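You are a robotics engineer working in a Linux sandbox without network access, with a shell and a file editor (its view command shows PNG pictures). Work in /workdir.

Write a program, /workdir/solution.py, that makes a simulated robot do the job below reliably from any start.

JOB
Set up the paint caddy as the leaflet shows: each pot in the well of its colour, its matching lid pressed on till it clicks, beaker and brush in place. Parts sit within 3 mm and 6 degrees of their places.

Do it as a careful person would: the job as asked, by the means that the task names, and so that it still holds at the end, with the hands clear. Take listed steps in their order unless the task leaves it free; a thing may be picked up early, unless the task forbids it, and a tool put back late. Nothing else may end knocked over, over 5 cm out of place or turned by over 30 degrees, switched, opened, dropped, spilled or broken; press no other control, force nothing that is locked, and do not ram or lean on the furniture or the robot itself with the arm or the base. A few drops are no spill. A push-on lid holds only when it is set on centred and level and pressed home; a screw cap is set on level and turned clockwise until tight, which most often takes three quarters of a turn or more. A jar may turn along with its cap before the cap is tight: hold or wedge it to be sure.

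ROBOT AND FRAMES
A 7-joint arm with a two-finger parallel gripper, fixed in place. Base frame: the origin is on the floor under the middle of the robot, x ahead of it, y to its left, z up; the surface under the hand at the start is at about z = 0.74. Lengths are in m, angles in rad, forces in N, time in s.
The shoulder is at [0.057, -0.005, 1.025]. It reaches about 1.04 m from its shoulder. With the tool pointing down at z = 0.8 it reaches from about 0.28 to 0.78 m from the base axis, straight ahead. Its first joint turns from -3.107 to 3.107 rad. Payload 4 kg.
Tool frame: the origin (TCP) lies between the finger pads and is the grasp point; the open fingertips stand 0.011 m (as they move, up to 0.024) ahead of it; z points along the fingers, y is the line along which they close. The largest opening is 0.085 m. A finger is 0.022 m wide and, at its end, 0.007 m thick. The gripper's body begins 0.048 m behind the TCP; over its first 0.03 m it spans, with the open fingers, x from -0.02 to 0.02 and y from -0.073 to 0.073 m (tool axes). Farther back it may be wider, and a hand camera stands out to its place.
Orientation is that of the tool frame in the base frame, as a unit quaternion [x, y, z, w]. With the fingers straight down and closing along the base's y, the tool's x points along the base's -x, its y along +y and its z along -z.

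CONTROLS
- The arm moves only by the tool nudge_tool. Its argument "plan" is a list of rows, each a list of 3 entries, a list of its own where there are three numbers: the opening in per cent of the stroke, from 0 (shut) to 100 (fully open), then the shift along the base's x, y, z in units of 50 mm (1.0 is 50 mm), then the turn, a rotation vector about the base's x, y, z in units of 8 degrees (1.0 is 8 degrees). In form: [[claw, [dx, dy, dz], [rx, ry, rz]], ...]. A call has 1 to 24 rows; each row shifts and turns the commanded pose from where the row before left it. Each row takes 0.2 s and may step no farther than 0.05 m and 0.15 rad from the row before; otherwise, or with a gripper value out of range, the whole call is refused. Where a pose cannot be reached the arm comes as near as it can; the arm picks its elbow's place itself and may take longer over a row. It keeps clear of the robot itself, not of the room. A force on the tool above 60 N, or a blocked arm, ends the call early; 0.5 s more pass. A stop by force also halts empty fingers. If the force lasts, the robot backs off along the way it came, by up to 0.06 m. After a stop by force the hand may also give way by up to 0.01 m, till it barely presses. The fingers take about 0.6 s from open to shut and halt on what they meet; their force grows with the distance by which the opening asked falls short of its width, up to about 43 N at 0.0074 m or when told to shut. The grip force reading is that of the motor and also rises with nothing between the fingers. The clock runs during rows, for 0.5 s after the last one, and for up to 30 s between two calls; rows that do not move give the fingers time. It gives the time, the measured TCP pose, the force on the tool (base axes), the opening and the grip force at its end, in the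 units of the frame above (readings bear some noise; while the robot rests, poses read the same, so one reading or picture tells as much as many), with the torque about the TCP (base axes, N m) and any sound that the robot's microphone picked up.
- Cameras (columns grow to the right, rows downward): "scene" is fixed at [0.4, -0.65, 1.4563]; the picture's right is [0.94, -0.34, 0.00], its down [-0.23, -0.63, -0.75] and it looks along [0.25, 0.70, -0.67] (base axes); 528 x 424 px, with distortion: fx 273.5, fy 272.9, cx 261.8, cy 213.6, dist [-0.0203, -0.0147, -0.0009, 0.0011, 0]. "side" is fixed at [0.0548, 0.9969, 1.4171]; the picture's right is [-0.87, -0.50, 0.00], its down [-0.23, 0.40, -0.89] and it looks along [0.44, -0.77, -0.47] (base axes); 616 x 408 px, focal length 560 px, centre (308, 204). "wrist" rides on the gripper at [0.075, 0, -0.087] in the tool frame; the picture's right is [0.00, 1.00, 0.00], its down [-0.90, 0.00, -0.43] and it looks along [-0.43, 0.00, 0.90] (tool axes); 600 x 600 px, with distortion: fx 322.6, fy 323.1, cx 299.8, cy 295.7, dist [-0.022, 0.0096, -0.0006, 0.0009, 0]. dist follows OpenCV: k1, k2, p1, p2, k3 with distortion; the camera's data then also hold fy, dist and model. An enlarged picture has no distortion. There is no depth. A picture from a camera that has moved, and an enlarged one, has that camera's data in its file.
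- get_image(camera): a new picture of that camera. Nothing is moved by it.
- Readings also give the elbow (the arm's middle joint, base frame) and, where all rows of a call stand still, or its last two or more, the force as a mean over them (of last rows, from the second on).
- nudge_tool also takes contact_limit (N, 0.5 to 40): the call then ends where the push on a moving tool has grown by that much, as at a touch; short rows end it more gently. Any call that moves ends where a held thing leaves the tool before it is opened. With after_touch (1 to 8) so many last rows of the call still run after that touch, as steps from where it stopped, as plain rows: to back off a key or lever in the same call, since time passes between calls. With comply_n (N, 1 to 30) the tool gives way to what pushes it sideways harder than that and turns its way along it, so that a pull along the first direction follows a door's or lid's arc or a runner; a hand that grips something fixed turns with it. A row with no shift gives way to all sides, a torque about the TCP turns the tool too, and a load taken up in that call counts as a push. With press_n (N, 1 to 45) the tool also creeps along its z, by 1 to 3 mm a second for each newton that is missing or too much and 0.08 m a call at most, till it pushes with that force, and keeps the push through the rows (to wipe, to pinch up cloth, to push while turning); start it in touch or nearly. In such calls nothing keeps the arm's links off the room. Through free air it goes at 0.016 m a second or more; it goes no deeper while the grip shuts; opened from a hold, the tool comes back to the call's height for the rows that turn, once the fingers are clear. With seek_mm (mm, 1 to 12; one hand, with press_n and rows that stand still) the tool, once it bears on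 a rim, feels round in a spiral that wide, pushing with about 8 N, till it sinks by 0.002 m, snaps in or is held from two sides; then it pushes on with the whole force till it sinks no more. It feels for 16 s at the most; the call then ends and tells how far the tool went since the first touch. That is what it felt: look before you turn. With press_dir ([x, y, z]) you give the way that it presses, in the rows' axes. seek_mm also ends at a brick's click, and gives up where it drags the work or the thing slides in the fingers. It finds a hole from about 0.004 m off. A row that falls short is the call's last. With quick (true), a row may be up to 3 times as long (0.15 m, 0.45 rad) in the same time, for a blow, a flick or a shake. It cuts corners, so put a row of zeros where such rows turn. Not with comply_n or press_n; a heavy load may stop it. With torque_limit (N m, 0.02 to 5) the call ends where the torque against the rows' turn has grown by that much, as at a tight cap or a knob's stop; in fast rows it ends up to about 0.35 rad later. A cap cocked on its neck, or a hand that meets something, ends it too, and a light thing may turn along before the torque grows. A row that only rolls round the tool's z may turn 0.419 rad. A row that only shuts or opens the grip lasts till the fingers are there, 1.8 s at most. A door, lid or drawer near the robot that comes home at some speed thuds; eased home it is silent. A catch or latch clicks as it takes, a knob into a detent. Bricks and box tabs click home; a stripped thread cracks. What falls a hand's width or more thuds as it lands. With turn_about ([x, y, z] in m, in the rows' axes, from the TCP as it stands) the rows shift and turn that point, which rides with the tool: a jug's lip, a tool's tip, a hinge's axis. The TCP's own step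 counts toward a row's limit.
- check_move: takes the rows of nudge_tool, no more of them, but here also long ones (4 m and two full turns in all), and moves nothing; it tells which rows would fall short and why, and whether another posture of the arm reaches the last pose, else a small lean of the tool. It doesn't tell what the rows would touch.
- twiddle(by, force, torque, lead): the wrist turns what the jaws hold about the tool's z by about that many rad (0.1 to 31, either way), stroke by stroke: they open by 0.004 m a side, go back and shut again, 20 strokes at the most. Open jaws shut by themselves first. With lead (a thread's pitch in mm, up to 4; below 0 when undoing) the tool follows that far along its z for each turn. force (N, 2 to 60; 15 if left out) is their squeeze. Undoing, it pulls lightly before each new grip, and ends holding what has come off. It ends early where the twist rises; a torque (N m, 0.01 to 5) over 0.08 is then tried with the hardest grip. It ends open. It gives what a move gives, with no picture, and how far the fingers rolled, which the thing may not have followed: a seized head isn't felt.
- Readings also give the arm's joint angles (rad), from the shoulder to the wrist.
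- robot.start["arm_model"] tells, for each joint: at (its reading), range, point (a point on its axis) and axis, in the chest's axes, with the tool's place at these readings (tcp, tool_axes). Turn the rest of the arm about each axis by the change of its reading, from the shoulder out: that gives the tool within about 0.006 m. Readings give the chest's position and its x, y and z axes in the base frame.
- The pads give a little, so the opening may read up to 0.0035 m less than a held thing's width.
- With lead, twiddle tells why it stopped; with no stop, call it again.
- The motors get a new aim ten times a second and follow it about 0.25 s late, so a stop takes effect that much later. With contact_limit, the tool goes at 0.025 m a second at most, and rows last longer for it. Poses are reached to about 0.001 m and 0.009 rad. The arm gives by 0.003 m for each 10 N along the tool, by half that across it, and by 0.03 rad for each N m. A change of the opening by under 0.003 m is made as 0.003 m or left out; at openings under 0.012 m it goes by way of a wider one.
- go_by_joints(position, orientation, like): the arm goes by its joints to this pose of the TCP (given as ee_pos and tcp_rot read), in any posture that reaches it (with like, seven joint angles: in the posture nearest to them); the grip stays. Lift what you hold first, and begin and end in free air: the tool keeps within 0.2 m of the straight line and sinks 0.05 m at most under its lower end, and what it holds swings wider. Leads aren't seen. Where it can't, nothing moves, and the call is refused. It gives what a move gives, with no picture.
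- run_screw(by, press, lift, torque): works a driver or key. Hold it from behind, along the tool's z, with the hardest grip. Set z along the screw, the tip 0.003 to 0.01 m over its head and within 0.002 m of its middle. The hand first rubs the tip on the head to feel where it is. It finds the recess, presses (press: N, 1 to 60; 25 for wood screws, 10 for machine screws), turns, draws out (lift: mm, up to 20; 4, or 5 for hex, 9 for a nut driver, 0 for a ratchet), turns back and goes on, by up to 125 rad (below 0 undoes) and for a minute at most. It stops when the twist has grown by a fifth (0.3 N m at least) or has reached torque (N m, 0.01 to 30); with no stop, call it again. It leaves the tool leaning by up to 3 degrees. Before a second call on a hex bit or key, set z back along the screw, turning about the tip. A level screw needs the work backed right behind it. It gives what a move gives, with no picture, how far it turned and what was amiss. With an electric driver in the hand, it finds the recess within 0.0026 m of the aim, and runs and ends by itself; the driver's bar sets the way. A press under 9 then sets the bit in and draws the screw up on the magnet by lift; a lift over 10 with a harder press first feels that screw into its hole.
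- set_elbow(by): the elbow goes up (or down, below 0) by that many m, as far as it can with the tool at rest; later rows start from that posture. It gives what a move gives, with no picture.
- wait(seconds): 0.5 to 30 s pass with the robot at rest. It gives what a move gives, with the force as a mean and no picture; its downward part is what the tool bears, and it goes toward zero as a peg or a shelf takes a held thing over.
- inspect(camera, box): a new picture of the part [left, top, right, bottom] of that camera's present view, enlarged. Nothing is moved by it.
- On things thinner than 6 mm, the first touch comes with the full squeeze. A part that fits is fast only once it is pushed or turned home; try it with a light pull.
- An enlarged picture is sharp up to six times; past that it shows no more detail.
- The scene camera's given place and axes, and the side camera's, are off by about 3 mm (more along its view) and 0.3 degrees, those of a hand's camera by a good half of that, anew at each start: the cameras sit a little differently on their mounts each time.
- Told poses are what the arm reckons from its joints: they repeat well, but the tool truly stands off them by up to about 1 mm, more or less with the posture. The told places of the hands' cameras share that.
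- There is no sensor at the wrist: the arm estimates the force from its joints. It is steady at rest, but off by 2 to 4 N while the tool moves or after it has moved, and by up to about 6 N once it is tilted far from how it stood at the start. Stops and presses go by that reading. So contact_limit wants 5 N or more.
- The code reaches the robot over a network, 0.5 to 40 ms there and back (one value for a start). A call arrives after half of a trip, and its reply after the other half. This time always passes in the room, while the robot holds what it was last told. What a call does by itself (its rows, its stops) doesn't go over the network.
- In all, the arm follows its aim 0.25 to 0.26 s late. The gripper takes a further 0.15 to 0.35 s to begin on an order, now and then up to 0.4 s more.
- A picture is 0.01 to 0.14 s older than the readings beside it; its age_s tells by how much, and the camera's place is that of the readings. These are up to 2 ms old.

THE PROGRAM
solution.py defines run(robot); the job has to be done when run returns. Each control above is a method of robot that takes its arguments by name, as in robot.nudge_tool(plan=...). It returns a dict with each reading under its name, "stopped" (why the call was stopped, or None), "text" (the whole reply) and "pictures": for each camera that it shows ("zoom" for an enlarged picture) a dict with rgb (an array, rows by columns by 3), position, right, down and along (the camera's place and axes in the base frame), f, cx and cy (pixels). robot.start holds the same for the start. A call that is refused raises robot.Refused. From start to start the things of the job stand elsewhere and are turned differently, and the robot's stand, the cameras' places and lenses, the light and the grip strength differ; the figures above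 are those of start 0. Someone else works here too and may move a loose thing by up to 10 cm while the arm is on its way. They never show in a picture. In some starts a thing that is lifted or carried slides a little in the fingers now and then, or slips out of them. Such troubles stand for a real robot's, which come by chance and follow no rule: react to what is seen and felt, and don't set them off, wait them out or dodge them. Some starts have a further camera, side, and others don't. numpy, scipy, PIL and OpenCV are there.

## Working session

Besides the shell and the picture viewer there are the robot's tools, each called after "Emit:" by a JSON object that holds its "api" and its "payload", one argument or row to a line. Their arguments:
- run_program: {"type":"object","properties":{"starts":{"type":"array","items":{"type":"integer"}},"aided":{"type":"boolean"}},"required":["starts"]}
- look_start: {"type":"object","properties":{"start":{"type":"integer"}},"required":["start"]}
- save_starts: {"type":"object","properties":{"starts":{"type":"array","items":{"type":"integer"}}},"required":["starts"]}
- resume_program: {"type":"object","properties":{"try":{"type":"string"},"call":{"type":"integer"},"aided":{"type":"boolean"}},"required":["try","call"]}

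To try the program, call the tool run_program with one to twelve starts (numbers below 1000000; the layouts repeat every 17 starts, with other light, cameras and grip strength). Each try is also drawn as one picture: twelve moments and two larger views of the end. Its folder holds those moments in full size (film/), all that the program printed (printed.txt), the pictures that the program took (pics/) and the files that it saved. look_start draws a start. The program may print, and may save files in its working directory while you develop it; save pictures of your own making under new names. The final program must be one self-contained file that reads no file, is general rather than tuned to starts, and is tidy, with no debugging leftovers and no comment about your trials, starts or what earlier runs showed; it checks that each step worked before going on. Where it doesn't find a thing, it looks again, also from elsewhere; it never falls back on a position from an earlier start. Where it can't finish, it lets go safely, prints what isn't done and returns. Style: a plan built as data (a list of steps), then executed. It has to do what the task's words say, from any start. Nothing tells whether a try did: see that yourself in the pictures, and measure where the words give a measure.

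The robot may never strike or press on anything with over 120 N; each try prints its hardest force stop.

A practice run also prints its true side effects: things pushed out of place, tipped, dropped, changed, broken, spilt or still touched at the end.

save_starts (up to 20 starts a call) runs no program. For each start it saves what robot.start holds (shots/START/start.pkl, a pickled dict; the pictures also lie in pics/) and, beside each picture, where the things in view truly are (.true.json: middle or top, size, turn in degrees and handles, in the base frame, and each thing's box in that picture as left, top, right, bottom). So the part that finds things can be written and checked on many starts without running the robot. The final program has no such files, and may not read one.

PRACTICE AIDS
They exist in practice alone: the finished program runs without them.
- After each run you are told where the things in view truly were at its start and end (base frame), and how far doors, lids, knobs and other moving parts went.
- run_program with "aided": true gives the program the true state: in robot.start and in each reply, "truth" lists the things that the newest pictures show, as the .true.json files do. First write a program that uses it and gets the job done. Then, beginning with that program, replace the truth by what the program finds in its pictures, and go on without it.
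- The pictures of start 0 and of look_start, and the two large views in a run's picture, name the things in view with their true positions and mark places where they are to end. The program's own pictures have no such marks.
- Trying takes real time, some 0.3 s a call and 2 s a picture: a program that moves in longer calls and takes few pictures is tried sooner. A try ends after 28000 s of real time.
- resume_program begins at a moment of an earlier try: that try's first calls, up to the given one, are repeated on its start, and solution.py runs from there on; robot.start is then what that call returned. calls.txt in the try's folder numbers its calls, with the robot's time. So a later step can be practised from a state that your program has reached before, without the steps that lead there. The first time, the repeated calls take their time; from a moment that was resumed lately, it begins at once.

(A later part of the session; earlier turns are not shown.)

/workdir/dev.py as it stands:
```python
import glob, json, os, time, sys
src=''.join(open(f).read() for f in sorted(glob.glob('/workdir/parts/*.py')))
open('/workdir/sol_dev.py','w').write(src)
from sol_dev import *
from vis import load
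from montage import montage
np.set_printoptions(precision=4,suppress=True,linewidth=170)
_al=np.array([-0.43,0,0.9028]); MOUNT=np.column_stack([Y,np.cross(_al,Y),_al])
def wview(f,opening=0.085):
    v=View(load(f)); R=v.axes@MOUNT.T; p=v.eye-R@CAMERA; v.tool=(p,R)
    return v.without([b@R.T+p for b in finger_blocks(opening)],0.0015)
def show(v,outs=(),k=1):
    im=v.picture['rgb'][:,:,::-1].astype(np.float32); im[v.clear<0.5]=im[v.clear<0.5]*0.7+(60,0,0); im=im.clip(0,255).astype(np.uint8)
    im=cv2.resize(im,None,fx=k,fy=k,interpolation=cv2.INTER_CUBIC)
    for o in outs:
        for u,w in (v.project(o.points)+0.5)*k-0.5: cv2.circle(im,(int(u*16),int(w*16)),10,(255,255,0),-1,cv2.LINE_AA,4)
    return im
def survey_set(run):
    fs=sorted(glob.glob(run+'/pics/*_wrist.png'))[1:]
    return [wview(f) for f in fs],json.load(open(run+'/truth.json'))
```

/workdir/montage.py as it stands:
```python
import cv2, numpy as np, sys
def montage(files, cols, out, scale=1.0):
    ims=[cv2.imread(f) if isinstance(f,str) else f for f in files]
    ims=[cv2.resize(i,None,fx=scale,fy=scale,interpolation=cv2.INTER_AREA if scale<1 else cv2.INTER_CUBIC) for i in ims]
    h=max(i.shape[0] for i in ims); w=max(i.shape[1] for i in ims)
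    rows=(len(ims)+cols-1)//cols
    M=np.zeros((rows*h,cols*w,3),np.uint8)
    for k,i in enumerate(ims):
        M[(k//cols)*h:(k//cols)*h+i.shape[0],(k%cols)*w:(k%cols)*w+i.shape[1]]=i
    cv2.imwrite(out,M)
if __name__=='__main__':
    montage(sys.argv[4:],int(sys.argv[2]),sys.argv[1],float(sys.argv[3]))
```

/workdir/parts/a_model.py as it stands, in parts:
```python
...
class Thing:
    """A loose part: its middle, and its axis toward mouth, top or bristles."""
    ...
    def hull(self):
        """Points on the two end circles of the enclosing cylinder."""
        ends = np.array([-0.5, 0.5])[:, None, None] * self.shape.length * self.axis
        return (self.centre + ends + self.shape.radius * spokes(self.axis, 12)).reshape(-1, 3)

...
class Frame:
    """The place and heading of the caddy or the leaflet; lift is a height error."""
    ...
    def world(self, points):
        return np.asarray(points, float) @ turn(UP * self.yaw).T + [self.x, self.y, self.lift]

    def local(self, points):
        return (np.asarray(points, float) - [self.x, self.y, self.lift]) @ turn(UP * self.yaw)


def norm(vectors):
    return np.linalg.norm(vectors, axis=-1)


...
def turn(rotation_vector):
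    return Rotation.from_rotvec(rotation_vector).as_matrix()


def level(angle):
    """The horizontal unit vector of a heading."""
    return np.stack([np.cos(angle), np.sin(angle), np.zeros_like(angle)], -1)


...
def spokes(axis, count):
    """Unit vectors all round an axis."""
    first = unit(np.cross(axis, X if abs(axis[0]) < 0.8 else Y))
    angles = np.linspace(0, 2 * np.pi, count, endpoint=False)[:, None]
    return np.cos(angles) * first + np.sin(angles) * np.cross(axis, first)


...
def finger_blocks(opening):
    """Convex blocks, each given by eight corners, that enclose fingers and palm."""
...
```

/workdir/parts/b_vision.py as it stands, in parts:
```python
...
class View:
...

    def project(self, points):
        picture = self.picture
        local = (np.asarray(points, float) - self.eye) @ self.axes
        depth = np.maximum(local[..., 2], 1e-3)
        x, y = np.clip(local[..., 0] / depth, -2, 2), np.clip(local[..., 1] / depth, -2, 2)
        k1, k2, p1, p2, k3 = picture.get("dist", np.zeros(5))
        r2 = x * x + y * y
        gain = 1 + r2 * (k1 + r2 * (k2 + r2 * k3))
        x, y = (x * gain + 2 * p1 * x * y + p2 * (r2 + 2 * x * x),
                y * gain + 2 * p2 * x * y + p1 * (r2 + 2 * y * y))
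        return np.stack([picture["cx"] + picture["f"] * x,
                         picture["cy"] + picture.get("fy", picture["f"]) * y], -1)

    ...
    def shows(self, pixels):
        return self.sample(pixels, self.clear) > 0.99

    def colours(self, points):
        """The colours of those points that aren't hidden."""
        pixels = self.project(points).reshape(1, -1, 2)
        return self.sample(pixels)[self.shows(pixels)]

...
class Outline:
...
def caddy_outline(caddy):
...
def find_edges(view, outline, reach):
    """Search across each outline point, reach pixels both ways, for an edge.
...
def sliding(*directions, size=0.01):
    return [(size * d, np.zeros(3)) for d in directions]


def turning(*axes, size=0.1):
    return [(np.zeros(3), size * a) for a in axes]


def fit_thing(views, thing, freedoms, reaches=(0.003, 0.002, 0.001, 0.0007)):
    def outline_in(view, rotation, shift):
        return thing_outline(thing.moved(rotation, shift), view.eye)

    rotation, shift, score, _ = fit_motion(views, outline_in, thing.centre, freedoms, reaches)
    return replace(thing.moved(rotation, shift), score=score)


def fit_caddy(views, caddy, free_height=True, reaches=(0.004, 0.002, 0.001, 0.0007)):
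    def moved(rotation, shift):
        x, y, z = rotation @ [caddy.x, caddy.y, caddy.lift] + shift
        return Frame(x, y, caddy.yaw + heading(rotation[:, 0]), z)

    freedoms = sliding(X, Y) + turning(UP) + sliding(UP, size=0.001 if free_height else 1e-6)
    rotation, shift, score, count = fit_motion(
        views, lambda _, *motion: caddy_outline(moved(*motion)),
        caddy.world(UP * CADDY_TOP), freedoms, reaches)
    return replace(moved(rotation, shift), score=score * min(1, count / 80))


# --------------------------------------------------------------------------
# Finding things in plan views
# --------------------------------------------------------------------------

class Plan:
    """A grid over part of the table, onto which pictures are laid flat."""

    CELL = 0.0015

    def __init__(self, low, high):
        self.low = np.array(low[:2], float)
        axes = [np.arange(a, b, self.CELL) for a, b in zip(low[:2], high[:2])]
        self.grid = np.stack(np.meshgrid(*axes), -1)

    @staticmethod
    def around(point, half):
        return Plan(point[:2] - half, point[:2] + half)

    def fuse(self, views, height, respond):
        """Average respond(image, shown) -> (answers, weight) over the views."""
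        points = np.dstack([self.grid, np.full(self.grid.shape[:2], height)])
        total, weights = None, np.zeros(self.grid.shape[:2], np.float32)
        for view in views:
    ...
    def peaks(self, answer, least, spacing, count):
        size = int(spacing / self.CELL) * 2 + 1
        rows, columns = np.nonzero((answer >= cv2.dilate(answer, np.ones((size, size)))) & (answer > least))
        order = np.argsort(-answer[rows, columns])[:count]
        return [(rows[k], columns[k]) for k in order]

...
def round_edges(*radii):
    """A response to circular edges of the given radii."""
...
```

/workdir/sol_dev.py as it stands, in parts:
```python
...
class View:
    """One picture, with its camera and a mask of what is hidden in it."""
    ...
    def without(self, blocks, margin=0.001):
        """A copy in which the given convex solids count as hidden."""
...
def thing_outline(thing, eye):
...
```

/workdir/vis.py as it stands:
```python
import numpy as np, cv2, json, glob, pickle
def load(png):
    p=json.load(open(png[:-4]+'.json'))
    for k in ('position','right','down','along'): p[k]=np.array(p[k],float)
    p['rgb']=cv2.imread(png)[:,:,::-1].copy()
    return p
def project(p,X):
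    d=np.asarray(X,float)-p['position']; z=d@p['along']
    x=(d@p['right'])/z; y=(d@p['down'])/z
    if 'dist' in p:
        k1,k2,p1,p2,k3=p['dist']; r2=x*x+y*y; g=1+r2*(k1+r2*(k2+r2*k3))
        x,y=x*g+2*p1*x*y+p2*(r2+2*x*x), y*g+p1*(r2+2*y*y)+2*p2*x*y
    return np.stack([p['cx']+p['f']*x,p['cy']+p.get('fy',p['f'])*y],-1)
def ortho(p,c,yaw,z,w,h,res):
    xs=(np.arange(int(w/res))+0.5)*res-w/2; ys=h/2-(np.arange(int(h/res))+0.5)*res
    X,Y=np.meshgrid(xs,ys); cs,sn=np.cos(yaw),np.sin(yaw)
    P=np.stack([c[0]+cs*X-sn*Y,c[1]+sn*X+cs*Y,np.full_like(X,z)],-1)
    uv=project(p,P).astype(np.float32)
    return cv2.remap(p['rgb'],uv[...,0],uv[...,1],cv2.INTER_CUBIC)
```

View /workdir/v/a.png

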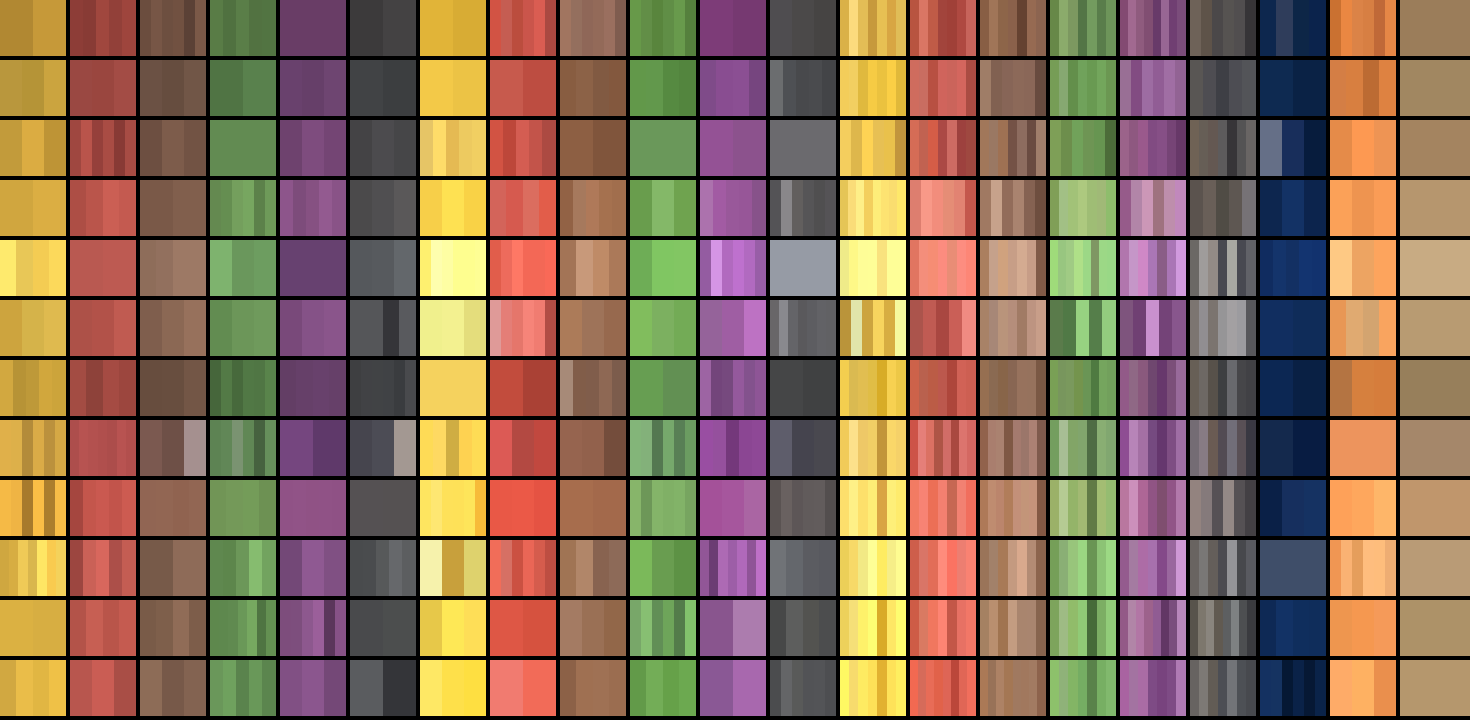

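```bash
cd /workdir; cat > t4.py <<'E'
import pickle,numpy as np,cv2
rows=pickle.load(open('cols.pkl','rb'))
P=("turmeric", "paprika", "cinnamon", "spinach", "beetroot", "charcoal")
def feat(c):
    r,g,b=(c/255)**2.2
    u=np.array([r-(g+b)/2,(g-b)*0.866]); m=np.linalg.norm(u)
    return u/max(m,1e-6)*m**0.5
img=np.full((800,800,3),255,np.uint8)
cv2.line(img,(0,500),(800,500),(200,200,200));cv2.line(img,(250,0),(250,800),(200,200,200))
COL={'turmeric':(0,200,220),'paprika':(0,0,255),'cinnamon':(30,70,130),'spinach':(0,180,0),'beetroot':(180,0,180),'charcoal':(0,0,0)}
F={}
for s,kind,p,c,w,vi in rows:
    f=feat(c); F.setdefault((kind,p),[]).append(f)
    col=COL.get(p,(255,0,0) if kind=='beaker' else (0,128,255))
    q=(int(250+500*f[0]),int(500-500*f[1]))
    cv2.drawMarker(img,q,col,{'pot':cv2.MARKER_CROSS,'lid':cv2.MARKER_SQUARE}.get(kind,cv2.MARKER_TILTED_CROSS),6)
    g=feat(w); cv2.circle(img,(int(250+500*g[0]),int(500-500*g[1])),1,(150,150,150))
cv2.imwrite('v/a.png',img)
for k,v in F.items(): v=np.array(v); print(k,np.round(np.median(v,0),2),'hue',np.round(np.percentile(np.degrees(np.arctan2(v[:,1],v[:,0])),[0,5,50,95,100])),'mag',np.round(np.percentile(np.linalg.norm(v,axis=1),[0,5,50,95,100]),2))
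E
python3 t4.py
```

```text
('pot', 'turmeric') [0.6  0.42] hue [28. 31. 36. 42. 49.] mag [0.57 0.6  0.74 0.88 0.89]
('pot', 'paprika') [0.61 0.02] hue [1. 1. 2. 3. 3.] mag [0.46 0.48 0.61 0.71 0.76]
('pot', 'cinnamon') [0.34 0.09] hue [ 4. 10. 16. 18. 18.] mag [0.26 0.28 0.35 0.44 0.44]
('pot', 'spinach') [-0.12  0.39] hue [100. 101. 108. 111. 111.] mag [0.26 0.32 0.4  0.5  0.57]
('pot', 'beetroot') [ 0.18 -0.32] hue [-75. -73. -61. -48. -48.] mag [0.27 0.3  0.38 0.44 0.47]
('pot', 'charcoal') [-0.06 -0.05] hue [-153. -149. -131.  -13.  176.] mag [0.04 0.05 0.08 0.14 0.27]
('lid', 'turmeric') [0.62 0.61] hue [32. 36. 45. 60. 60.] mag [0.69 0.72 0.85 0.91 0.92]
('lid', 'paprika') [0.77 0.03] hue [1. 2. 3. 3. 4.] mag [0.6  0.61 0.77 0.89 0.91]
('lid', 'cinnamon') [0.44 0.12] hue [11. 12. 16. 19. 19.] mag [0.35 0.36 0.46 0.55 0.59]
('lid', 'spinach') [-0.15  0.47] hue [102. 104. 107. 113. 117.] mag [0.33 0.37 0.49 0.61 0.64]
('lid', 'beetroot') [ 0.19 -0.42] hue [-75. -73. -67. -53. -51.] mag [0.35 0.37 0.48 0.62 0.66]
('lid', 'charcoal') [-0.04 -0.06] hue [-155. -151. -115.   43.  133.] mag [0.04 0.05 0.09 0.15 0.25]
('ring', 'turmeric') [0.59 0.56] hue [30. 32. 42. 60. 64.] mag [0.61 0.69 0.82 0.9  0.92]
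('ring', 'paprika') [0.74 0.05] hue [1. 2. 4. 6. 8.] mag [0.54 0.58 0.74 0.87 0.91]
('ring', 'cinnamon') [0.44 0.14] hue [10. 11. 17. 20. 22.] mag [0.29 0.33 0.46 0.57 0.62]
('ring', 'spinach') [-0.11  0.47] hue [ 81.  86. 103. 110. 112.] mag [0.3  0.35 0.48 0.64 0.68]
('ring', 'beetroot') [ 0.23 -0.35] hue [-74. -72. -59. -37. -14.] mag [0.31 0.33 0.43 0.54 0.61]
('ring', 'charcoal') [ 0.07 -0.04] hue [-160. -141.  -41.   35.   58.] mag [0.06 0.07 0.13 0.23 0.27]
('beaker', '') [-0.19 -0.21] hue [-136. -134. -130. -129. -128.] mag [0.17 0.19 0.28 0.37 0.39]
('brush', '') [0.78 0.24] hue [12. 14. 16. 24. 28.] mag [0.61 0.66 0.82 0.89 0.9 ]
```

View /workdir/v/a.png

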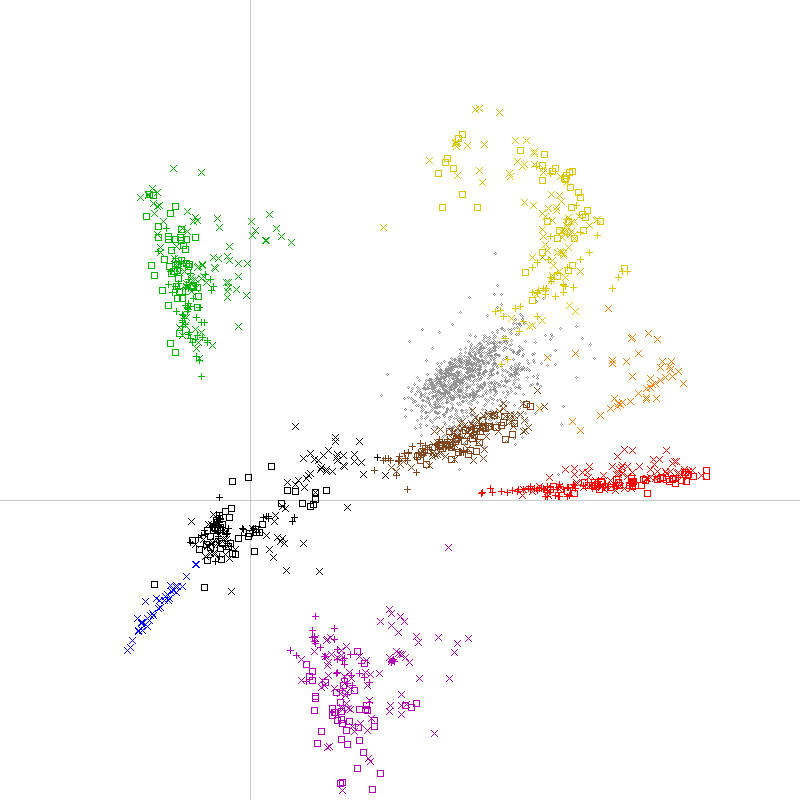

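```bash
cd /workdir; cat >> parts/b_vision.py <<'E'


# --------------------------------------------------------------------------
# Colours, and telling the parts apart
# --------------------------------------------------------------------------

TINTS = {  # hue in degrees, strength, spread of strength, spread across the hue
    "turmeric": (43, 0.80, 0.13, 0.13), "paprika": (3, 0.70, 0.14, 0.03),
    "cinnamon": (16, 0.42, 0.10, 0.025), "spinach": (105, 0.46, 0.11, 0.06),
    "beetroot": (-62, 0.43, 0.11, 0.08), "charcoal": (-100, 0.04, 0.08, 0.10),
    "beaker": (-130, 0.36, 0.13, 0.04), "brush": (17, 0.80, 0.10, 0.06),
}


def tint(colours):
    """Hue and strength as a complex number, which white glare leaves unchanged."""
    red, green, blue = np.moveaxis((colours / 255)**2.2, -1, 0)
    chroma = red - (green + blue) / 2 + 0.866j * (green - blue)
    return chroma / np.sqrt(np.abs(chroma) + 1e-9)


def mismatch(tints, name):
    """How many spreads a tint lies from a named colour."""
    hue, strength, along, across = TINTS[name]
    offset = tints * np.exp(-1j * np.radians(hue)) - strength
    return np.hypot(offset.real / along, offset.imag / across)


def read_tint(views, points):
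    seen = [tint(np.median(colours, 0)) for colours in (view.colours(points) for view in views)
            if len(colours) > len(points) / 3]
    return complex(np.median(np.real(seen)), np.median(np.imag(seen))) if seen else None


def painted_points(thing):
    """Points at which a part shows its colour from above."""
    if thing.kind == "brush":
        return thing.centre + np.linspace(-0.06, 0.025, 24)[:, None] * thing.axis + 0.004 * UP
    radius, place = {"pot": (0.007, 0.018), "lid": (0.012, 0.006), "beaker": (0.016, 0.031)}[thing.kind]
    return thing.centre + place * thing.axis + np.vstack([r * spokes(thing.axis, 12) for r in (radius, radius / 2)])


def views_of(views, thing):
    return [view for view in views if view.shows(view.project(thing.hull())[None]).mean() > 0.6]


def resting_freedoms(thing):
    return sliding(X, Y) + (turning(UP, size=0.2) if abs(thing.axis[2]) < 0.7 else [])


def examine(views, guess, reaches=(0.004, 0.002, 0.001)):
    """Fit a resting part to the views that show it, and read its colour."""
    views = views_of(views, guess)
    if not views:
        return replace(guess, score=0.0)
    thing = fit_thing(views, guess, resting_freedoms(guess), reaches)
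    colour = read_tint(views, painted_points(thing))
    return replace(thing, colour=colour, score=0.0 if colour is None else thing.score)


def brush_guesses(views, plan, floor):
    """Places and headings at which an orange bar lies."""
    def orange(image, shown):
        return (shown * np.exp(-mismatch(tint(image), "brush")**2 / 10))[None], shown

    height = floor + SHAPES["brush"].radius
    answer = plan.fuse(views, height, orange)
    if answer is None:
        return []
    y, x = np.mgrid[-40:41, -40:41] * Plan.CELL
    yaws, bars = np.radians(np.arange(0, 180, 7.5)), []
    for yaw in yaws:
        along, across = np.abs(x * np.cos(yaw) + y * np.sin(yaw)), np.abs(y * np.cos(yaw) - x * np.sin(yaw))
        core, flanks = (along < 0.055) & (across < 0.006), (along < 0.055) & (np.abs(across - 0.014) < 0.004)
        bars.append(cv2.filter2D(answer[0], -1, (core / core.sum() - flanks / flanks.sum()).astype(np.float32)))
    guesses = []
    for cell in plan.peaks(np.max(bars, 0), 0.08, 0.04, 3):
        axis = level(yaws[np.argmax([bar[cell] for bar in bars])])
        middle = np.array([*plan.grid[cell], height])
        ends = [read_tint(views, middle + side * np.linspace(0.059, 0.068, 6)[:, None] * axis + 0.004 * UP)
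                for side in (1, -1)]
        if None not in ends:
            axis = axis if abs(ends[0]) < abs(ends[1]) else -axis
            guesses.append(Thing("brush", middle + 0.020 * axis, axis))
    return guesses


def find_things(views, plan, kind, floor=TABLE):
    """The fair matches for a kind of part that rests on a level floor."""
    shape = SHAPES[kind]
    if kind == "brush":
        guesses = brush_guesses(views, plan, floor)
    else:
        respond = white_rims if kind == "pot" else round_edges(shape.circles[0][0])
        answer = plan.fuse(views, floor + shape.length - 0.001, respond)
        cells = [] if answer is None else plan.peaks(answer[0], 0.2, 0.015, 24)
        guesses = [Thing(kind, np.array([*plan.grid[cell], floor + shape.length / 2])) for cell in cells]
    return [thing for thing in (examine(views, guess) for guess in guesses) if thing.score > 0.3]
E
cat > t5.py <<'E'
from t2 import *
for s in range(12):
    V,T=survey_set(f'runs/007_start{s}'); V=V[:6]
    ths=[t for t in map(tthing,T.values()) if t]
    c=T['paint caddy']; cad=Frame(*c['centre'][:2],np.radians(c['yaw']))
    plan=Plan((-0.1,-0.9),(0.95,0.9))
    for kind in SHAPES:
        t0=time.time(); F=find_things(V,plan,kind); dt=time.time()-t0
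        good=[];bad=[];used=set()
        for t in ths:
            if t.kind!=kind: continue
            m=[f for f in F if norm(f.centre-t.centre)<0.012 and f.axis@t.axis>0.9]
            if not m: good.append('MISS '+t.name+str(t.centre)); continue
            f=max(m,key=lambda f:f.score); used|={id(x) for x in m}
            good.append(f'{f.score:.2f}/{mismatch(f.colour,t.paint or kind):.1f}/{1000*norm(f.centre-t.centre):.0f}')
        for f in F:
            if id(f) in used: continue
            mm=min(mismatch(f.colour,p) for p in (PAINTS if kind in('pot','lid') else [kind]))
            loc=np.abs(cad.local(f.centre)[:2])
            near=[t.kind for t in ths if norm((t.centre-f.centre)[:2])<0.035]
            if mm<4 and not (loc<CADDY_HALF+0.01).all(): bad.append(f'{f.score:.2f}/{mm:.1f}{near[0][0] if near else ""}')
        print(s,kind,f'{dt:.1f}s',' '.join(good),'| false',' '.join(bad))
E
python3 t5.py
```

```text
0 pot 0.9s 0.78/1.5/4 0.83/1.6/2 0.72/1.1/3 0.70/1.0/3 0.81/1.2/1 0.90/0.4/4 | false 0.35/2.3 0.38/2.1 0.36/2.5 0.33/1.0 0.33/2.5p 0.32/3.0p
0 lid 1.1s 0.84/0.8/4 0.69/0.1/3 0.55/0.6/3 0.91/0.3/4 0.92/0.7/4 0.89/0.9/2 | false 0.72/1.3p 0.65/1.7p 0.38/1.1 0.46/1.7p 0.36/1.0 0.37/1.1 0.53/2.9 0.37/1.0 0.35/3.6b 0.39/1.5 0.54/2.0
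0 beaker 0.9s 0.62/0.9/3 | false 0.30/3.2 0.32/1.3 0.34/2.9
0 brush 1.1s 0.78/0.6/4 | false 0.44/3.0
1 pot 0.6s 0.59/1.5/4 0.57/1.3/2 0.57/1.4/4 0.62/1.1/3 0.58/1.1/3 0.70/0.6/4 | false 0.36/2.2 0.32/2.5 0.33/2.5
1 lid 0.7s 0.84/0.6/1 0.84/0.1/1 0.77/0.1/3 0.78/0.4/1 0.84/0.9/3 0.90/0.9/1 | false 0.57/2.2 0.41/2.8 0.44/0.5 0.37/1.8p 0.39/1.0 0.43/2.6 0.31/2.2 0.34/0.9 0.49/3.1 0.36/2.8
1 beaker 0.7s 0.63/0.8/1 | false 0.30/2.4
1 brush 1.0s 0.95/0.7/3 | false 
2 pot 0.6s 0.83/1.1/4 0.73/0.7/2 0.71/1.0/4 0.73/0.6/2 0.74/0.7/4 0.77/0.2/3 | false 0.32/3.1 0.32/2.1 0.30/1.9 0.36/0.9
2 lid 0.7s 0.99/0.4/3 0.93/0.3/3 0.83/0.2/3 0.70/0.5/0 0.90/0.2/1 0.89/0.9/1 | false 0.66/0.7p 0.74/1.2p 0.50/3.4b 0.54/2.0 0.35/1.6p 0.42/1.0p 0.49/1.3p 0.47/2.6 0.46/2.2 0.36/2.0 0.52/3.1
2 beaker 0.7s 0.67/0.5/1 | false 0.43/2.7l 0.35/2.4
2 brush 1.0s 0.79/0.7/4 | false 0.50/3.4
3 pot 0.5s 0.71/1.0/5 0.70/0.4/5 0.78/0.6/4 0.52/0.4/4 0.57/0.5/3 0.71/0.3/5 | false 0.38/2.9
3 lid 0.8s 0.90/0.7/4 0.71/0.5/3 0.66/0.8/3 0.77/0.6/4 0.54/0.7/3 0.69/0.4/5 | false 0.36/1.0p 0.31/1.8 0.46/2.8 0.55/2.0 0.31/2.9 0.40/1.4 0.31/1.9 0.33/2.1 0.37/0.8 0.35/1.3p
3 beaker 0.7s 0.61/0.7/5 | false 0.30/1.3
3 brush 1.0s 0.69/0.8/3 | false 0.50/2.1 0.49/3.0
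4 pot 0.6s 0.66/0.1/3 0.75/0.5/4 0.79/0.2/3 0.74/0.7/2 0.77/1.3/0 0.77/1.0/4 | false 0.31/1.4 0.34/2.8p 0.30/3.6p
4 lid 0.8s 0.89/1.8/3 0.95/1.1/3 0.72/2.0/5 0.84/1.7/4 0.65/1.8/2 0.85/2.5/2 | false 0.55/0.9p 0.55/2.9 0.40/0.5 0.37/3.2 0.38/2.0 0.39/2.8 0.51/3.5 0.46/1.3p 0.42/3.4 0.45/1.8 0.37/2.0 0.47/3.1
4 beaker 0.7s 0.74/0.2/3 | false 0.32/1.9
4 brush 1.0s 0.77/0.7/2 | false 0.53/3.0 0.52/1.7
5 pot 0.9s 0.65/0.6/2 0.69/0.6/2 0.79/0.4/1 0.68/0.3/1 0.70/0.2/1 0.79/0.6/1 | false 0.34/1.0 0.31/1.7 0.37/3.2p 0.31/2.6 0.30/1.5
5 lid 1.0s 0.64/1.6/1 0.64/0.5/2 0.66/0.6/3 0.71/0.8/2 0.53/0.4/3 0.61/0.8/3 | false 0.72/0.6p 0.35/2.3 0.43/1.8 0.41/0.6p 0.42/1.8 0.38/1.9 0.40/3.1p 0.47/2.1 0.51/1.9
5 beaker 1.0s 0.41/0.4/2 | false 0.31/1.5
5 brush 1.4s 0.56/1.7/2 | false 0.55/3.4
6 pot 0.9s 0.76/1.3/3 0.80/1.3/3 0.80/1.4/4 0.82/1.3/3 0.77/1.2/3 0.76/0.6/3 | false 0.33/2.7 0.33/2.1 0.33/0.8 0.37/0.9 0.32/3.5 0.31/2.0p
6 lid 1.0s 0.98/0.4/3 0.96/0.3/2 0.71/0.5/4 0.89/0.6/3 0.60/0.5/3 0.93/0.4/2 | false 0.46/1.6p 0.61/1.9 0.51/3.1 0.44/2.9 0.50/1.9p 0.42/2.2 0.53/2.6 0.39/1.9 0.40/3.2 0.36/2.0 0.47/2.3
6 beaker 0.9s 0.69/0.8/2 | false 0.31/1.8
6 brush 1.4s 0.78/0.7/3 | false 
7 pot 1.0s 0.66/1.1/3 0.54/1.1/4 0.54/1.8/5 0.50/1.0/5 0.58/1.2/6 0.57/1.2/7 | false 0.31/0.5 0.39/1.9 0.34/2.4b 0.36/1.8
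7 lid 1.1s 0.52/0.6/5 0.58/0.6/6 0.63/1.1/6 0.79/1.2/4 0.52/0.9/6 0.70/1.2/1 | false 0.34/1.3p 0.39/3.2b 0.36/1.3p 0.37/1.8 0.34/2.9 0.32/2.9 0.46/2.1 0.52/2.9 0.37/2.5 0.44/2.9 0.57/2.6
7 beaker 1.0s 0.66/1.0/5 | false 0.30/1.0 0.40/2.9
7 brush 1.3s 0.82/0.9/4 | false 0.48/2.8
8 pot 0.8s 0.70/1.4/1 0.54/0.6/2 0.52/0.9/5 0.58/0.6/4 0.49/1.3/4 0.63/1.0/4 | false 0.32/2.2 0.31/2.2 0.37/2.7 0.32/1.4 0.32/2.8p 0.32/2.3 0.35/1.8p
8 lid 1.0s 0.58/0.8/3 0.67/1.2/5 0.84/1.4/5 0.69/0.8/2 0.55/1.4/3 0.74/1.6/5 | false 0.58/1.1p 0.46/0.9p 0.47/2.0 0.41/2.1 0.54/2.3p 0.34/1.1 0.47/1.9 0.55/2.0 0.35/1.8 0.49/3.0 0.42/2.0
8 beaker 0.9s 0.57/0.3/2 | false 0.32/3.1 0.30/2.2
8 brush 1.3s 0.67/0.9/1 | false 0.44/1.4
9 pot 0.8s 0.83/0.7/2 0.85/0.6/1 0.84/0.6/0 0.85/0.7/2 0.81/0.4/2 0.84/0.6/2 | false 0.35/0.5 0.32/2.8 0.33/2.2 0.35/2.1 0.36/3.2 0.31/2.9p 0.39/2.4
9 lid 0.9s 0.86/0.9/2 0.80/0.3/1 0.74/0.5/2 0.90/0.4/1 0.85/0.6/2 0.90/1.2/2 | false 0.55/3.7b 0.38/1.0p 0.36/2.2 0.44/2.2 0.38/2.3 0.38/0.9p 0.48/2.1 0.37/1.5 0.40/2.8
9 beaker 0.9s 0.62/0.9/2 | false 0.31/1.3
9 brush 1.3s 0.89/0.5/1 | false 0.51/3.3 0.47/2.6
10 pot 0.8s 0.72/0.7/2 0.82/0.3/3 0.78/0.8/2 0.62/0.6/3 0.72/0.6/3 0.84/0.6/2 | false 0.32/1.3 0.32/1.8 0.36/2.9p
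10 lid 1.0s 0.88/0.6/3 0.94/0.8/3 0.75/0.6/2 0.71/0.8/2 0.63/0.4/2 0.91/0.9/2 | false 0.38/1.0 0.46/1.2 0.46/2.5p 0.35/1.8 0.40/1.1p 0.42/2.7 0.53/2.2 0.45/2.1p 0.36/1.3
10 beaker 1.0s 0.70/0.4/3 | false 0.32/3.1 0.31/3.2 0.32/1.6
10 brush 1.5s 0.68/0.5/1 | false 0.39/2.2 0.55/3.2
11 pot 1.0s 0.66/0.8/3 0.71/0.4/2 0.65/0.6/2 0.64/0.5/2 0.72/0.4/2 0.86/0.7/1 | false 0.32/1.0 0.38/2.7 0.33/1.1 0.31/3.4p 0.31/3.8b
11 lid 1.1s 0.76/1.0/1 0.72/1.1/2 0.78/0.8/2 0.95/0.7/2 0.80/0.9/1 0.86/0.5/1 | false 0.44/1.3p 0.49/4.0b 0.42/2.4 0.44/1.0p 0.42/2.6 0.45/2.2 0.53/2.8 0.39/2.7 0.39/2.8 0.49/1.4p 0.34/1.7
11 beaker 1.1s 0.71/0.2/1 | false 0.36/1.5
11 brush 1.5s 0.85/0.9/3 | false 0.44/2.7 0.52/3.5
```

```bash
cd /workdir; python3 - <<'E'
s=open('parts/b_vision.py').read()
s=s.replace('''    def project(self, points):
        picture = self.picture''','''    def corrected(self, error):
        """A copy whose camera is shifted and turned in its own axes."""
        view = copy(self)
        view.eye, view.axes = self.eye + self.axes @ error[:3], self.axes @ turn(error[3:])
        return view

    def project(self, points):
        picture = self.picture''')
s=s.replace('''    return replace(moved(rotation, shift), score=score * min(1, count / 80))
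''','''    return replace(moved(rotation, shift), score=score * min(1, count / 80))


def fit_mount(views, caddies):
    """The hand camera's mounting error, from views of the caddy all round.

    Also returns how far the views still disagree, in units of the arm's own error.
    """
    mount_size, arm_size = np.repeat([0.003, 0.003], 3), np.repeat([0.0004, 0.001], 3)
    edges = [find_edges(view, caddy_outline(caddy), 2) for view, caddy in zip(views, caddies)]

    def misses(unknowns):
        place, mount, arm = unknowns[:3], unknowns[3:9], unknowns[9:].reshape(-1, 6)
        parts = [unknowns[3:]]
        for view, caddy, (points, normals, found, weights), own in zip(views, caddies, edges, arm):
            view = view.corrected(mount * mount_size + own * arm_size)
            pixels = view.project(Frame(*place).world(caddy.local(points)))
            miss = np.sum((pixels - found) * normals, -1)
            parts.append(weights * np.arcsinh(2 * miss) / 2)
        return np.concatenate(parts)

    first = np.r_[caddies[0].x, caddies[0].y, caddies[0].yaw, np.zeros(6 + 6 * len(views))]
    unknowns = least_squares(misses, first, x_scale="jac").x
    return unknowns[3:9] * mount_size, np.abs(unknowns[9:]).max()
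''')
open('parts/b_vision.py','w').write(s)
E
cat > t6.py <<'E'
from t2 import *
import pickle
M={}
for s in range(12):
    V,T=survey_set(f'runs/007_start{s}')
    ths=[t for t in map(tthing,T.values()) if t]
    c=T['paint caddy']; cad=Frame(*c['centre'][:2],np.radians(c['yaw']))
    cs=[fit_caddy([v],cad) for v in V[7:]]
    t0=time.time(); e,bad=fit_mount(V[7:],cs); dt=time.time()-t0; M[s]=e
    W=[v.corrected(e) for v in V]
    cs=[fit_caddy([v],cad) for v in W[6:]]
    def errs(VV):
        E=[];S=[]
        for t in ths:
            f=examine(VV,t); E.append(1000*(f.centre-t.centre)[:2]); S.append(f.score)
        return np.array(E),np.array(S)
    E0,S0=errs(V[:6]);E1,S1=errs(W[:6])
    print(s,f'{dt:.1f}s',np.round(1000*e,1),round(bad,1),'cad',' '.join(f'({1000*(d.x-cad.x):.1f},{1000*(d.y-cad.y):.1f},{1000*d.lift:.1f})' for d in cs),f'| err {norm(E0).mean():.1f}->{norm(E1).mean():.1f} max {norm(E1).max():.1f} score {S0.min():.2f}->{S1.min():.2f}')
pickle.dump(M,open('mounts.pkl','wb'))
E
python3 t6.py
```

```text
0 0.2s [-0.2 -0.1 -2.   1.   2.1  0.6] 0.5 cad (-0.8,1.3,0.1) (-0.9,1.3,0.1) (-0.8,1.2,-0.2) (-0.9,1.3,0.1) | err 3.0->1.8 max 3.0 score 0.62->0.57
1 0.2s [ 0.4 -0.   3.1 -0.2 -0.9 -0.3] 0.3 cad (0.7,1.7,-0.1) (0.9,1.5,0.1) (0.7,1.6,-0.1) (1.0,1.6,-0.0) | err 2.4->2.4 max 3.3 score 0.56->0.63
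2 0.3s [-0.6  1.2  1.9 -3.   1.1  0.4] 0.3 cad (-0.3,1.4,-0.0) (-0.3,1.2,0.0) (-0.0,1.3,-0.0) (-0.2,1.2,0.1) | err 2.4->1.7 max 2.9 score 0.67->0.66
3 0.2s [ 0.7  2.4  1.8  1.2 -1.2 -0.4] 0.5 cad (1.3,-1.0,-0.0) (1.2,-1.2,-0.2) (1.2,-1.1,-0.0) (1.3,-1.0,0.2) | err 3.2->1.8 max 3.2 score 0.49->0.52
4 0.1s [ 2.2 -1.7  0.4 -2.8  0.4  0.1] 0.3 cad (2.8,-0.4,0.0) (2.4,-0.3,-0.1) (2.4,-0.4,0.0) (2.3,-0.3,0.0) | err 2.5->2.5 max 3.7 score 0.62->0.59
5 0.1s [-0.   0.2 -5.  -1.4  0.7  0.2] 0.4 cad (-1.8,-0.4,0.0) (-1.7,-0.3,-0.1) (-1.7,-0.6,0.1) (-1.8,-0.4,-0.1) | err 1.6->0.7 max 2.6 score 0.48->0.57
6 0.1s [ 0.   0.6 -1.6 -0.7 -2.1 -0.6] 0.4 cad (1.0,-1.6,0.0) (1.2,-1.5,0.2) (0.9,-1.7,-0.1) (1.0,-1.4,-0.1) | err 2.6->1.9 max 2.9 score 0.65->0.63
7 0.1s [1.4 0.8 4.5 0.7 1.9 0.5] 0.3 cad (0.3,0.9,-0.0) (0.6,1.0,0.1) (0.4,1.2,0.1) (0.6,1.1,-0.1) | err 3.0->1.9 max 2.4 score 0.47->0.73
8 0.1s [ 1.4  0.5  5.4  1.  -0.2 -0.1] 0.4 cad (1.2,-1.1,0.1) (1.3,-1.1,0.2) (1.3,-1.1,0.1) (1.2,-1.1,-0.2) | err 2.6->2.2 max 3.1 score 0.40->0.63
9 0.1s [ 0.7  1.2 -1.3  1.1 -0.1 -0.1] 0.2 cad (0.8,-0.5,0.0) (0.8,-0.6,0.0) (0.8,-0.4,-0.0) (0.9,-0.6,-0.0) | err 1.3->1.1 max 1.9 score 0.60->0.63
10 0.1s [-0.1  1.  -0.5  3.   1.1  0.3] 0.3 cad (-0.5,1.2,0.1) (-0.5,1.3,0.0) (-0.6,1.3,0.0) (-0.5,1.4,-0.1) | err 2.4->1.9 max 2.4 score 0.64->0.66
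11 0.1s [-0.7  0.4  1.4 -0.7  1.5  0.4] 0.3 cad (-0.1,-1.2,0.0) (0.2,-1.2,-0.0) (0.1,-1.0,0.1) (0.2,-1.1,-0.0) | err 1.8->1.3 max 2.9 score 0.63->0.64
```

```bash
cd /workdir; cut -c1-260 runs/005_start13/printed.txt | sed -e 's/tcp_rot=\[[^]]*\]//' -e 's/time=[0-9.]*//' -e 's/^go \[[^]]*\]//' | grep -v TRUE | sed -n 28,62p | cut -c1-200; ls runs/005_start13/pics/*.png | xargs -n1 basename | tr '\n' ' '
```

```text
 err [-0.8  0.5  4. ] [ 0.11 -0.11  0.46] stopped=stopped in row 7: the force on the tool changed by as much as was asked; the commanded pose now lies on the row's line, as far along as the tool got  
time: 31.2
ee_pos: [0.6142, 0.0515, 0.797]
tcp_rot: [1.0, 0.004, 0.001, -0.001]
contact_force: [-1.3, -1.4, 0.6]
moment: [0.25, -0.13, 0.37]
gripper_width: 0.0381
gripper_force: 26.9
joint angles: [0.014, 0.846, -0.138, 1.415, 0.131, 0.885, -0.18]
elbow: [0.375, -0.0009, 1.304]
joints allow a turn about the tool's z of: [3.665, -3.84]
chest position: [-0.0, 0.0001, 1.0247]
chest axes: [[1.0, 0.0, 0.0], [0.0, 1.0, 0.0], [0.0, 0.0, 1.0]]
stopped in row 7: the force on the tool changed by as much as was asked; the commanded pose now lies on the row's line, as far along as the tool got
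 err [0. 0. 0.] [0. 0. 0.]  ee_pos=[0.6142, 0.0515, 0.797]  contact_force=[-1.0, -1.5, 0.3] mean force=[-1.1, -1.46, 0.39] gripper_width=0.0497 gripper_force=0.0
 err [ 0.6 -0.7 -1.2] [ 0.   -0.11 -0.  ]  ee_pos=[0.6148, 0.0508, 0.8558]  contact_force=[0.9, -0.7, 0.2] gripper_width=0.0497 gripper_force=0.0
 err [ 0.  -0.4 -1.3] [-0.05 -0.34 -0.06]  ee_pos=[0.525, -0.1924, 0.8587]  contact_force=[-0.4, -0.2, -0.5] gripper_width=0.0556 gripper_force=0.0
 err [ 0.6 -0.5 -1.1] [-0.03 -0.23 -0.06]  ee_pos=[0.5256, -0.1925, 0.7989]  contact_force=[-0.3, -1.3, -0.3] gripper_width=0.0556 gripper_force=0.0
 err [ 0.8 -1.3 -0.5] [-0.05 -0.34 -0.06]  ee_pos=[0.5258, -0.1933, 0.7635]  contact_force=[-1.4, -2.2, 0.2] gripper_width=0.0556 gripper_force=0.0
 err [ 0.9 -1.4 -0.5] [-0.05 -0.34 -0.06]  ee_pos=[0.5259, -0.1934, 0.7635]  contact_force=[-1.4, -2.2, 0.1] mean force=[-1.44, -2.24, 0.18] gripper_width=0.0395 gripper_force=26.6
 err [ 1.  -0.5 -1.4] [-0.05 -0.34 -0.06]  ee_pos=[0.526, -0.1925, 0.8476]  contact_force=[-0.6, -1.3, -0.6] gripper_width=0.0395 gripper_force=26.4
 err [ 0.7  0.1 -1.7] [ 0.   -0.34 -0.23]  ee_pos=[0.6157, 0.0511, 0.8483]  contact_force=[-2.0, -2.6, -0.2] gripper_width=0.0395 gripper_force=27.1
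 err [ 1.3 -0.5 -1.4] [-0.11 -0.34 -0.23]  ee_pos=[0.6163, 0.0505, 0.8306]  contact_force=[-2.0, -0.2, -0.7] gripper_width=0.0395 gripper_force=26.9
 err [ 0.6 -0.9 -2. ] [-0.11 -0.34 -0.23]  ee_pos=[0.6156, 0.0501, 0.824]  contact_force=[-1.7, -0.3, -1.3] mean force=[-1.61, -0.19, -1.39] gripper_width=0.0395 gripper_force=26.4
 err [ 0.8 -0.9 -1.8] [-0.11 -0.34 -0.23]  ee_pos=[0.6158, 0.0501, 0.8232]  contact_force=[-1.9, -0.9, -0.7] mean force=[-1.96, -0.9, -0.85] gripper_width=0.0395 gripper_force=26.6
 err [ 1.  -0.9 -1.8] [-0.11 -0.34 -0.23]  ee_pos=[0.616, 0.0501, 0.8222]  contact_force=[-1.7, -0.7, 0.1] mean force=[-1.75, -0.71, 0.08] gripper_width=0.0395 gripper_force=27.0
 err [ 1.  -0.7 -1. ] [ 0.   -0.34 -0.23]  ee_pos=[0.616, 0.0503, 0.822]  contact_force=[-2.1, -0.5, 1.7] mean force=[-2.07, -0.6, 1.49] gripper_width=0.0395 gripper_force=26.8
 err [ 1.  -0.4 -0.3] [ 0.   -0.34 -0.11]  ee_pos=[0.616, 0.0506, 0.8217]  contact_force=[-2.2, -0.5, 3.4] mean force=[-2.2, -0.45, 3.42] gripper_width=0.0395 gripper_force=26.4
 err [ 0.9 -0.4 -2.2] [-0.11 -0.34 -0.23]  ee_pos=[0.6159, 0.0506, 0.8188]  contact_force=[-0.7, -1.7, 0.0] mean force=[-0.94, -1.31, 0.38] gripper_width=0.0395 gripper_force=26.9
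 err [ 0.9 -0.5 -2.1] [-0.11 -0.34 -0.23]  ee_pos=[0.6159, 0.0505, 0.8179]  contact_force=[-0.7, -1.7, 0.1] mean force=[-0.66, -1.76, 0.11] gripper_width=0.0395 gripper_force=26.9
 err [ 0.8 -0.5 -2.1] [-0.11 -0.34 -0.23]  ee_pos=[0.6158, 0.0505, 0.8169]  contact_force=[-1.0, -2.4, 0.4] mean force=[-0.94, -2.29, 0.36] gripper_width=0.0395 gripper_force=26.8
 err [ 1.  -0.5 -2. ] [-0.11 -0.34 -0.23]  ee_pos=[0.616, 0.0505, 0.816]  contact_force=[-0.5, -2.5, 0.7] mean force=[-0.71, -2.47, 0.64] gripper_width=0.0395 gripper_force=26.5
 err [ 1.  -0.5 -1. ] [-0.11 -0.34 -0.23]  ee_pos=[0.616, 0.0505, 0.816]  contact_force=[-0.9, -2.5, 2.6] mean force=[-0.82, -2.55, 2.11] gripper_width=0.0395 gripper_force=27.1
 err [ 1.1 -0.5 -0.1] [-0.11 -0.34 -0.23]  ee_pos=[0.6161, 0.0505, 0.8159]  contact_force=[-1.2, -2.7, 4.3] mean force=[-1.21, -2.61, 4.13] gripper_width=0.0395 gripper_force=26.5
 err [ 1.3 -0.4  0.9] [-0.11 -0.34 -0.23]  ee_pos=[0.6163, 0.0506, 0.8159]  contact_force=[-1.8, -2.6, 5.8] mean force=[-1.73, -2.65, 5.75] gripper_width=0.0395 gripper_force=27.1
000_scene.png 000_side.png 000_wrist.png 016_wrist.png 018_zoom.png 020_wrist.png 021_zoom.png 022_zoom.png 027_wrist.png 028_zoom.png 031_wrist.png 034_wrist.png 038_wrist.png 041_wrist.png 042_zoom.png 043_zoom.png 048_wrist.png 049_zoom.png 077_wrist.png 078_zoom.png 082_wrist.png 083_zoom.png 
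```

```bash
cd /workdir; cat > t7.py <<'E'
from dev import *
ims=[]
for kind,n,z,w in (('pot','020','021_zoom',0.038),('lid','041','042_zoom',0.0395)):
    v=wview(f'runs/005_start13/pics/{n}_wrist.png',w); p,R=v.tool
    zv=View(load(f'runs/005_start13/pics/{z}.png')).without([b@R.T+p for b in finger_blocks(w)],0.0007)
    for vv in (v,zv):
        best=None
        for dz in np.arange(0.008,0.03,0.003):
            t=Thing(kind,p+R@[0,0,dz],-R[:,2])
            fr=sliding(R[:,0],R[:,2],size=0.004)+sliding(R[:,1],size=0.002)+turning(R[:,1],size=0.05)+turning(R[:,0],size=0.01)
            f=fit_thing([vv],t,fr)
            if best is None or f.score>best.score: best=f
        print(kind,1000*(best.centre-p)@R,np.degrees(best.axis@R)[:2],best.score)
        k=3 if vv is v else 1
        im=show(vv,[thing_outline(best,vv.eye)],k)
        if k==3: im=im[270*3:470*3,200*3:400*3]
        ims.append(im)
montage(ims,2,'v/a.png')
E
python3 t7.py
```

```text
pot [ 0.7337 -0.2301 20.2978] [ 0.4634 -0.2037] 0.87273127
pot [ 0.549  -0.0856 20.3609] [ 0.5707 -0.2383] 0.6037402
lid [-0.5745 -0.0631 16.5331] [ 1.3079 -0.2563] 0.93122435
lid [-0.6381  0.0125 16.4896] [ 1.2377 -0.3006] 0.7069565
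```

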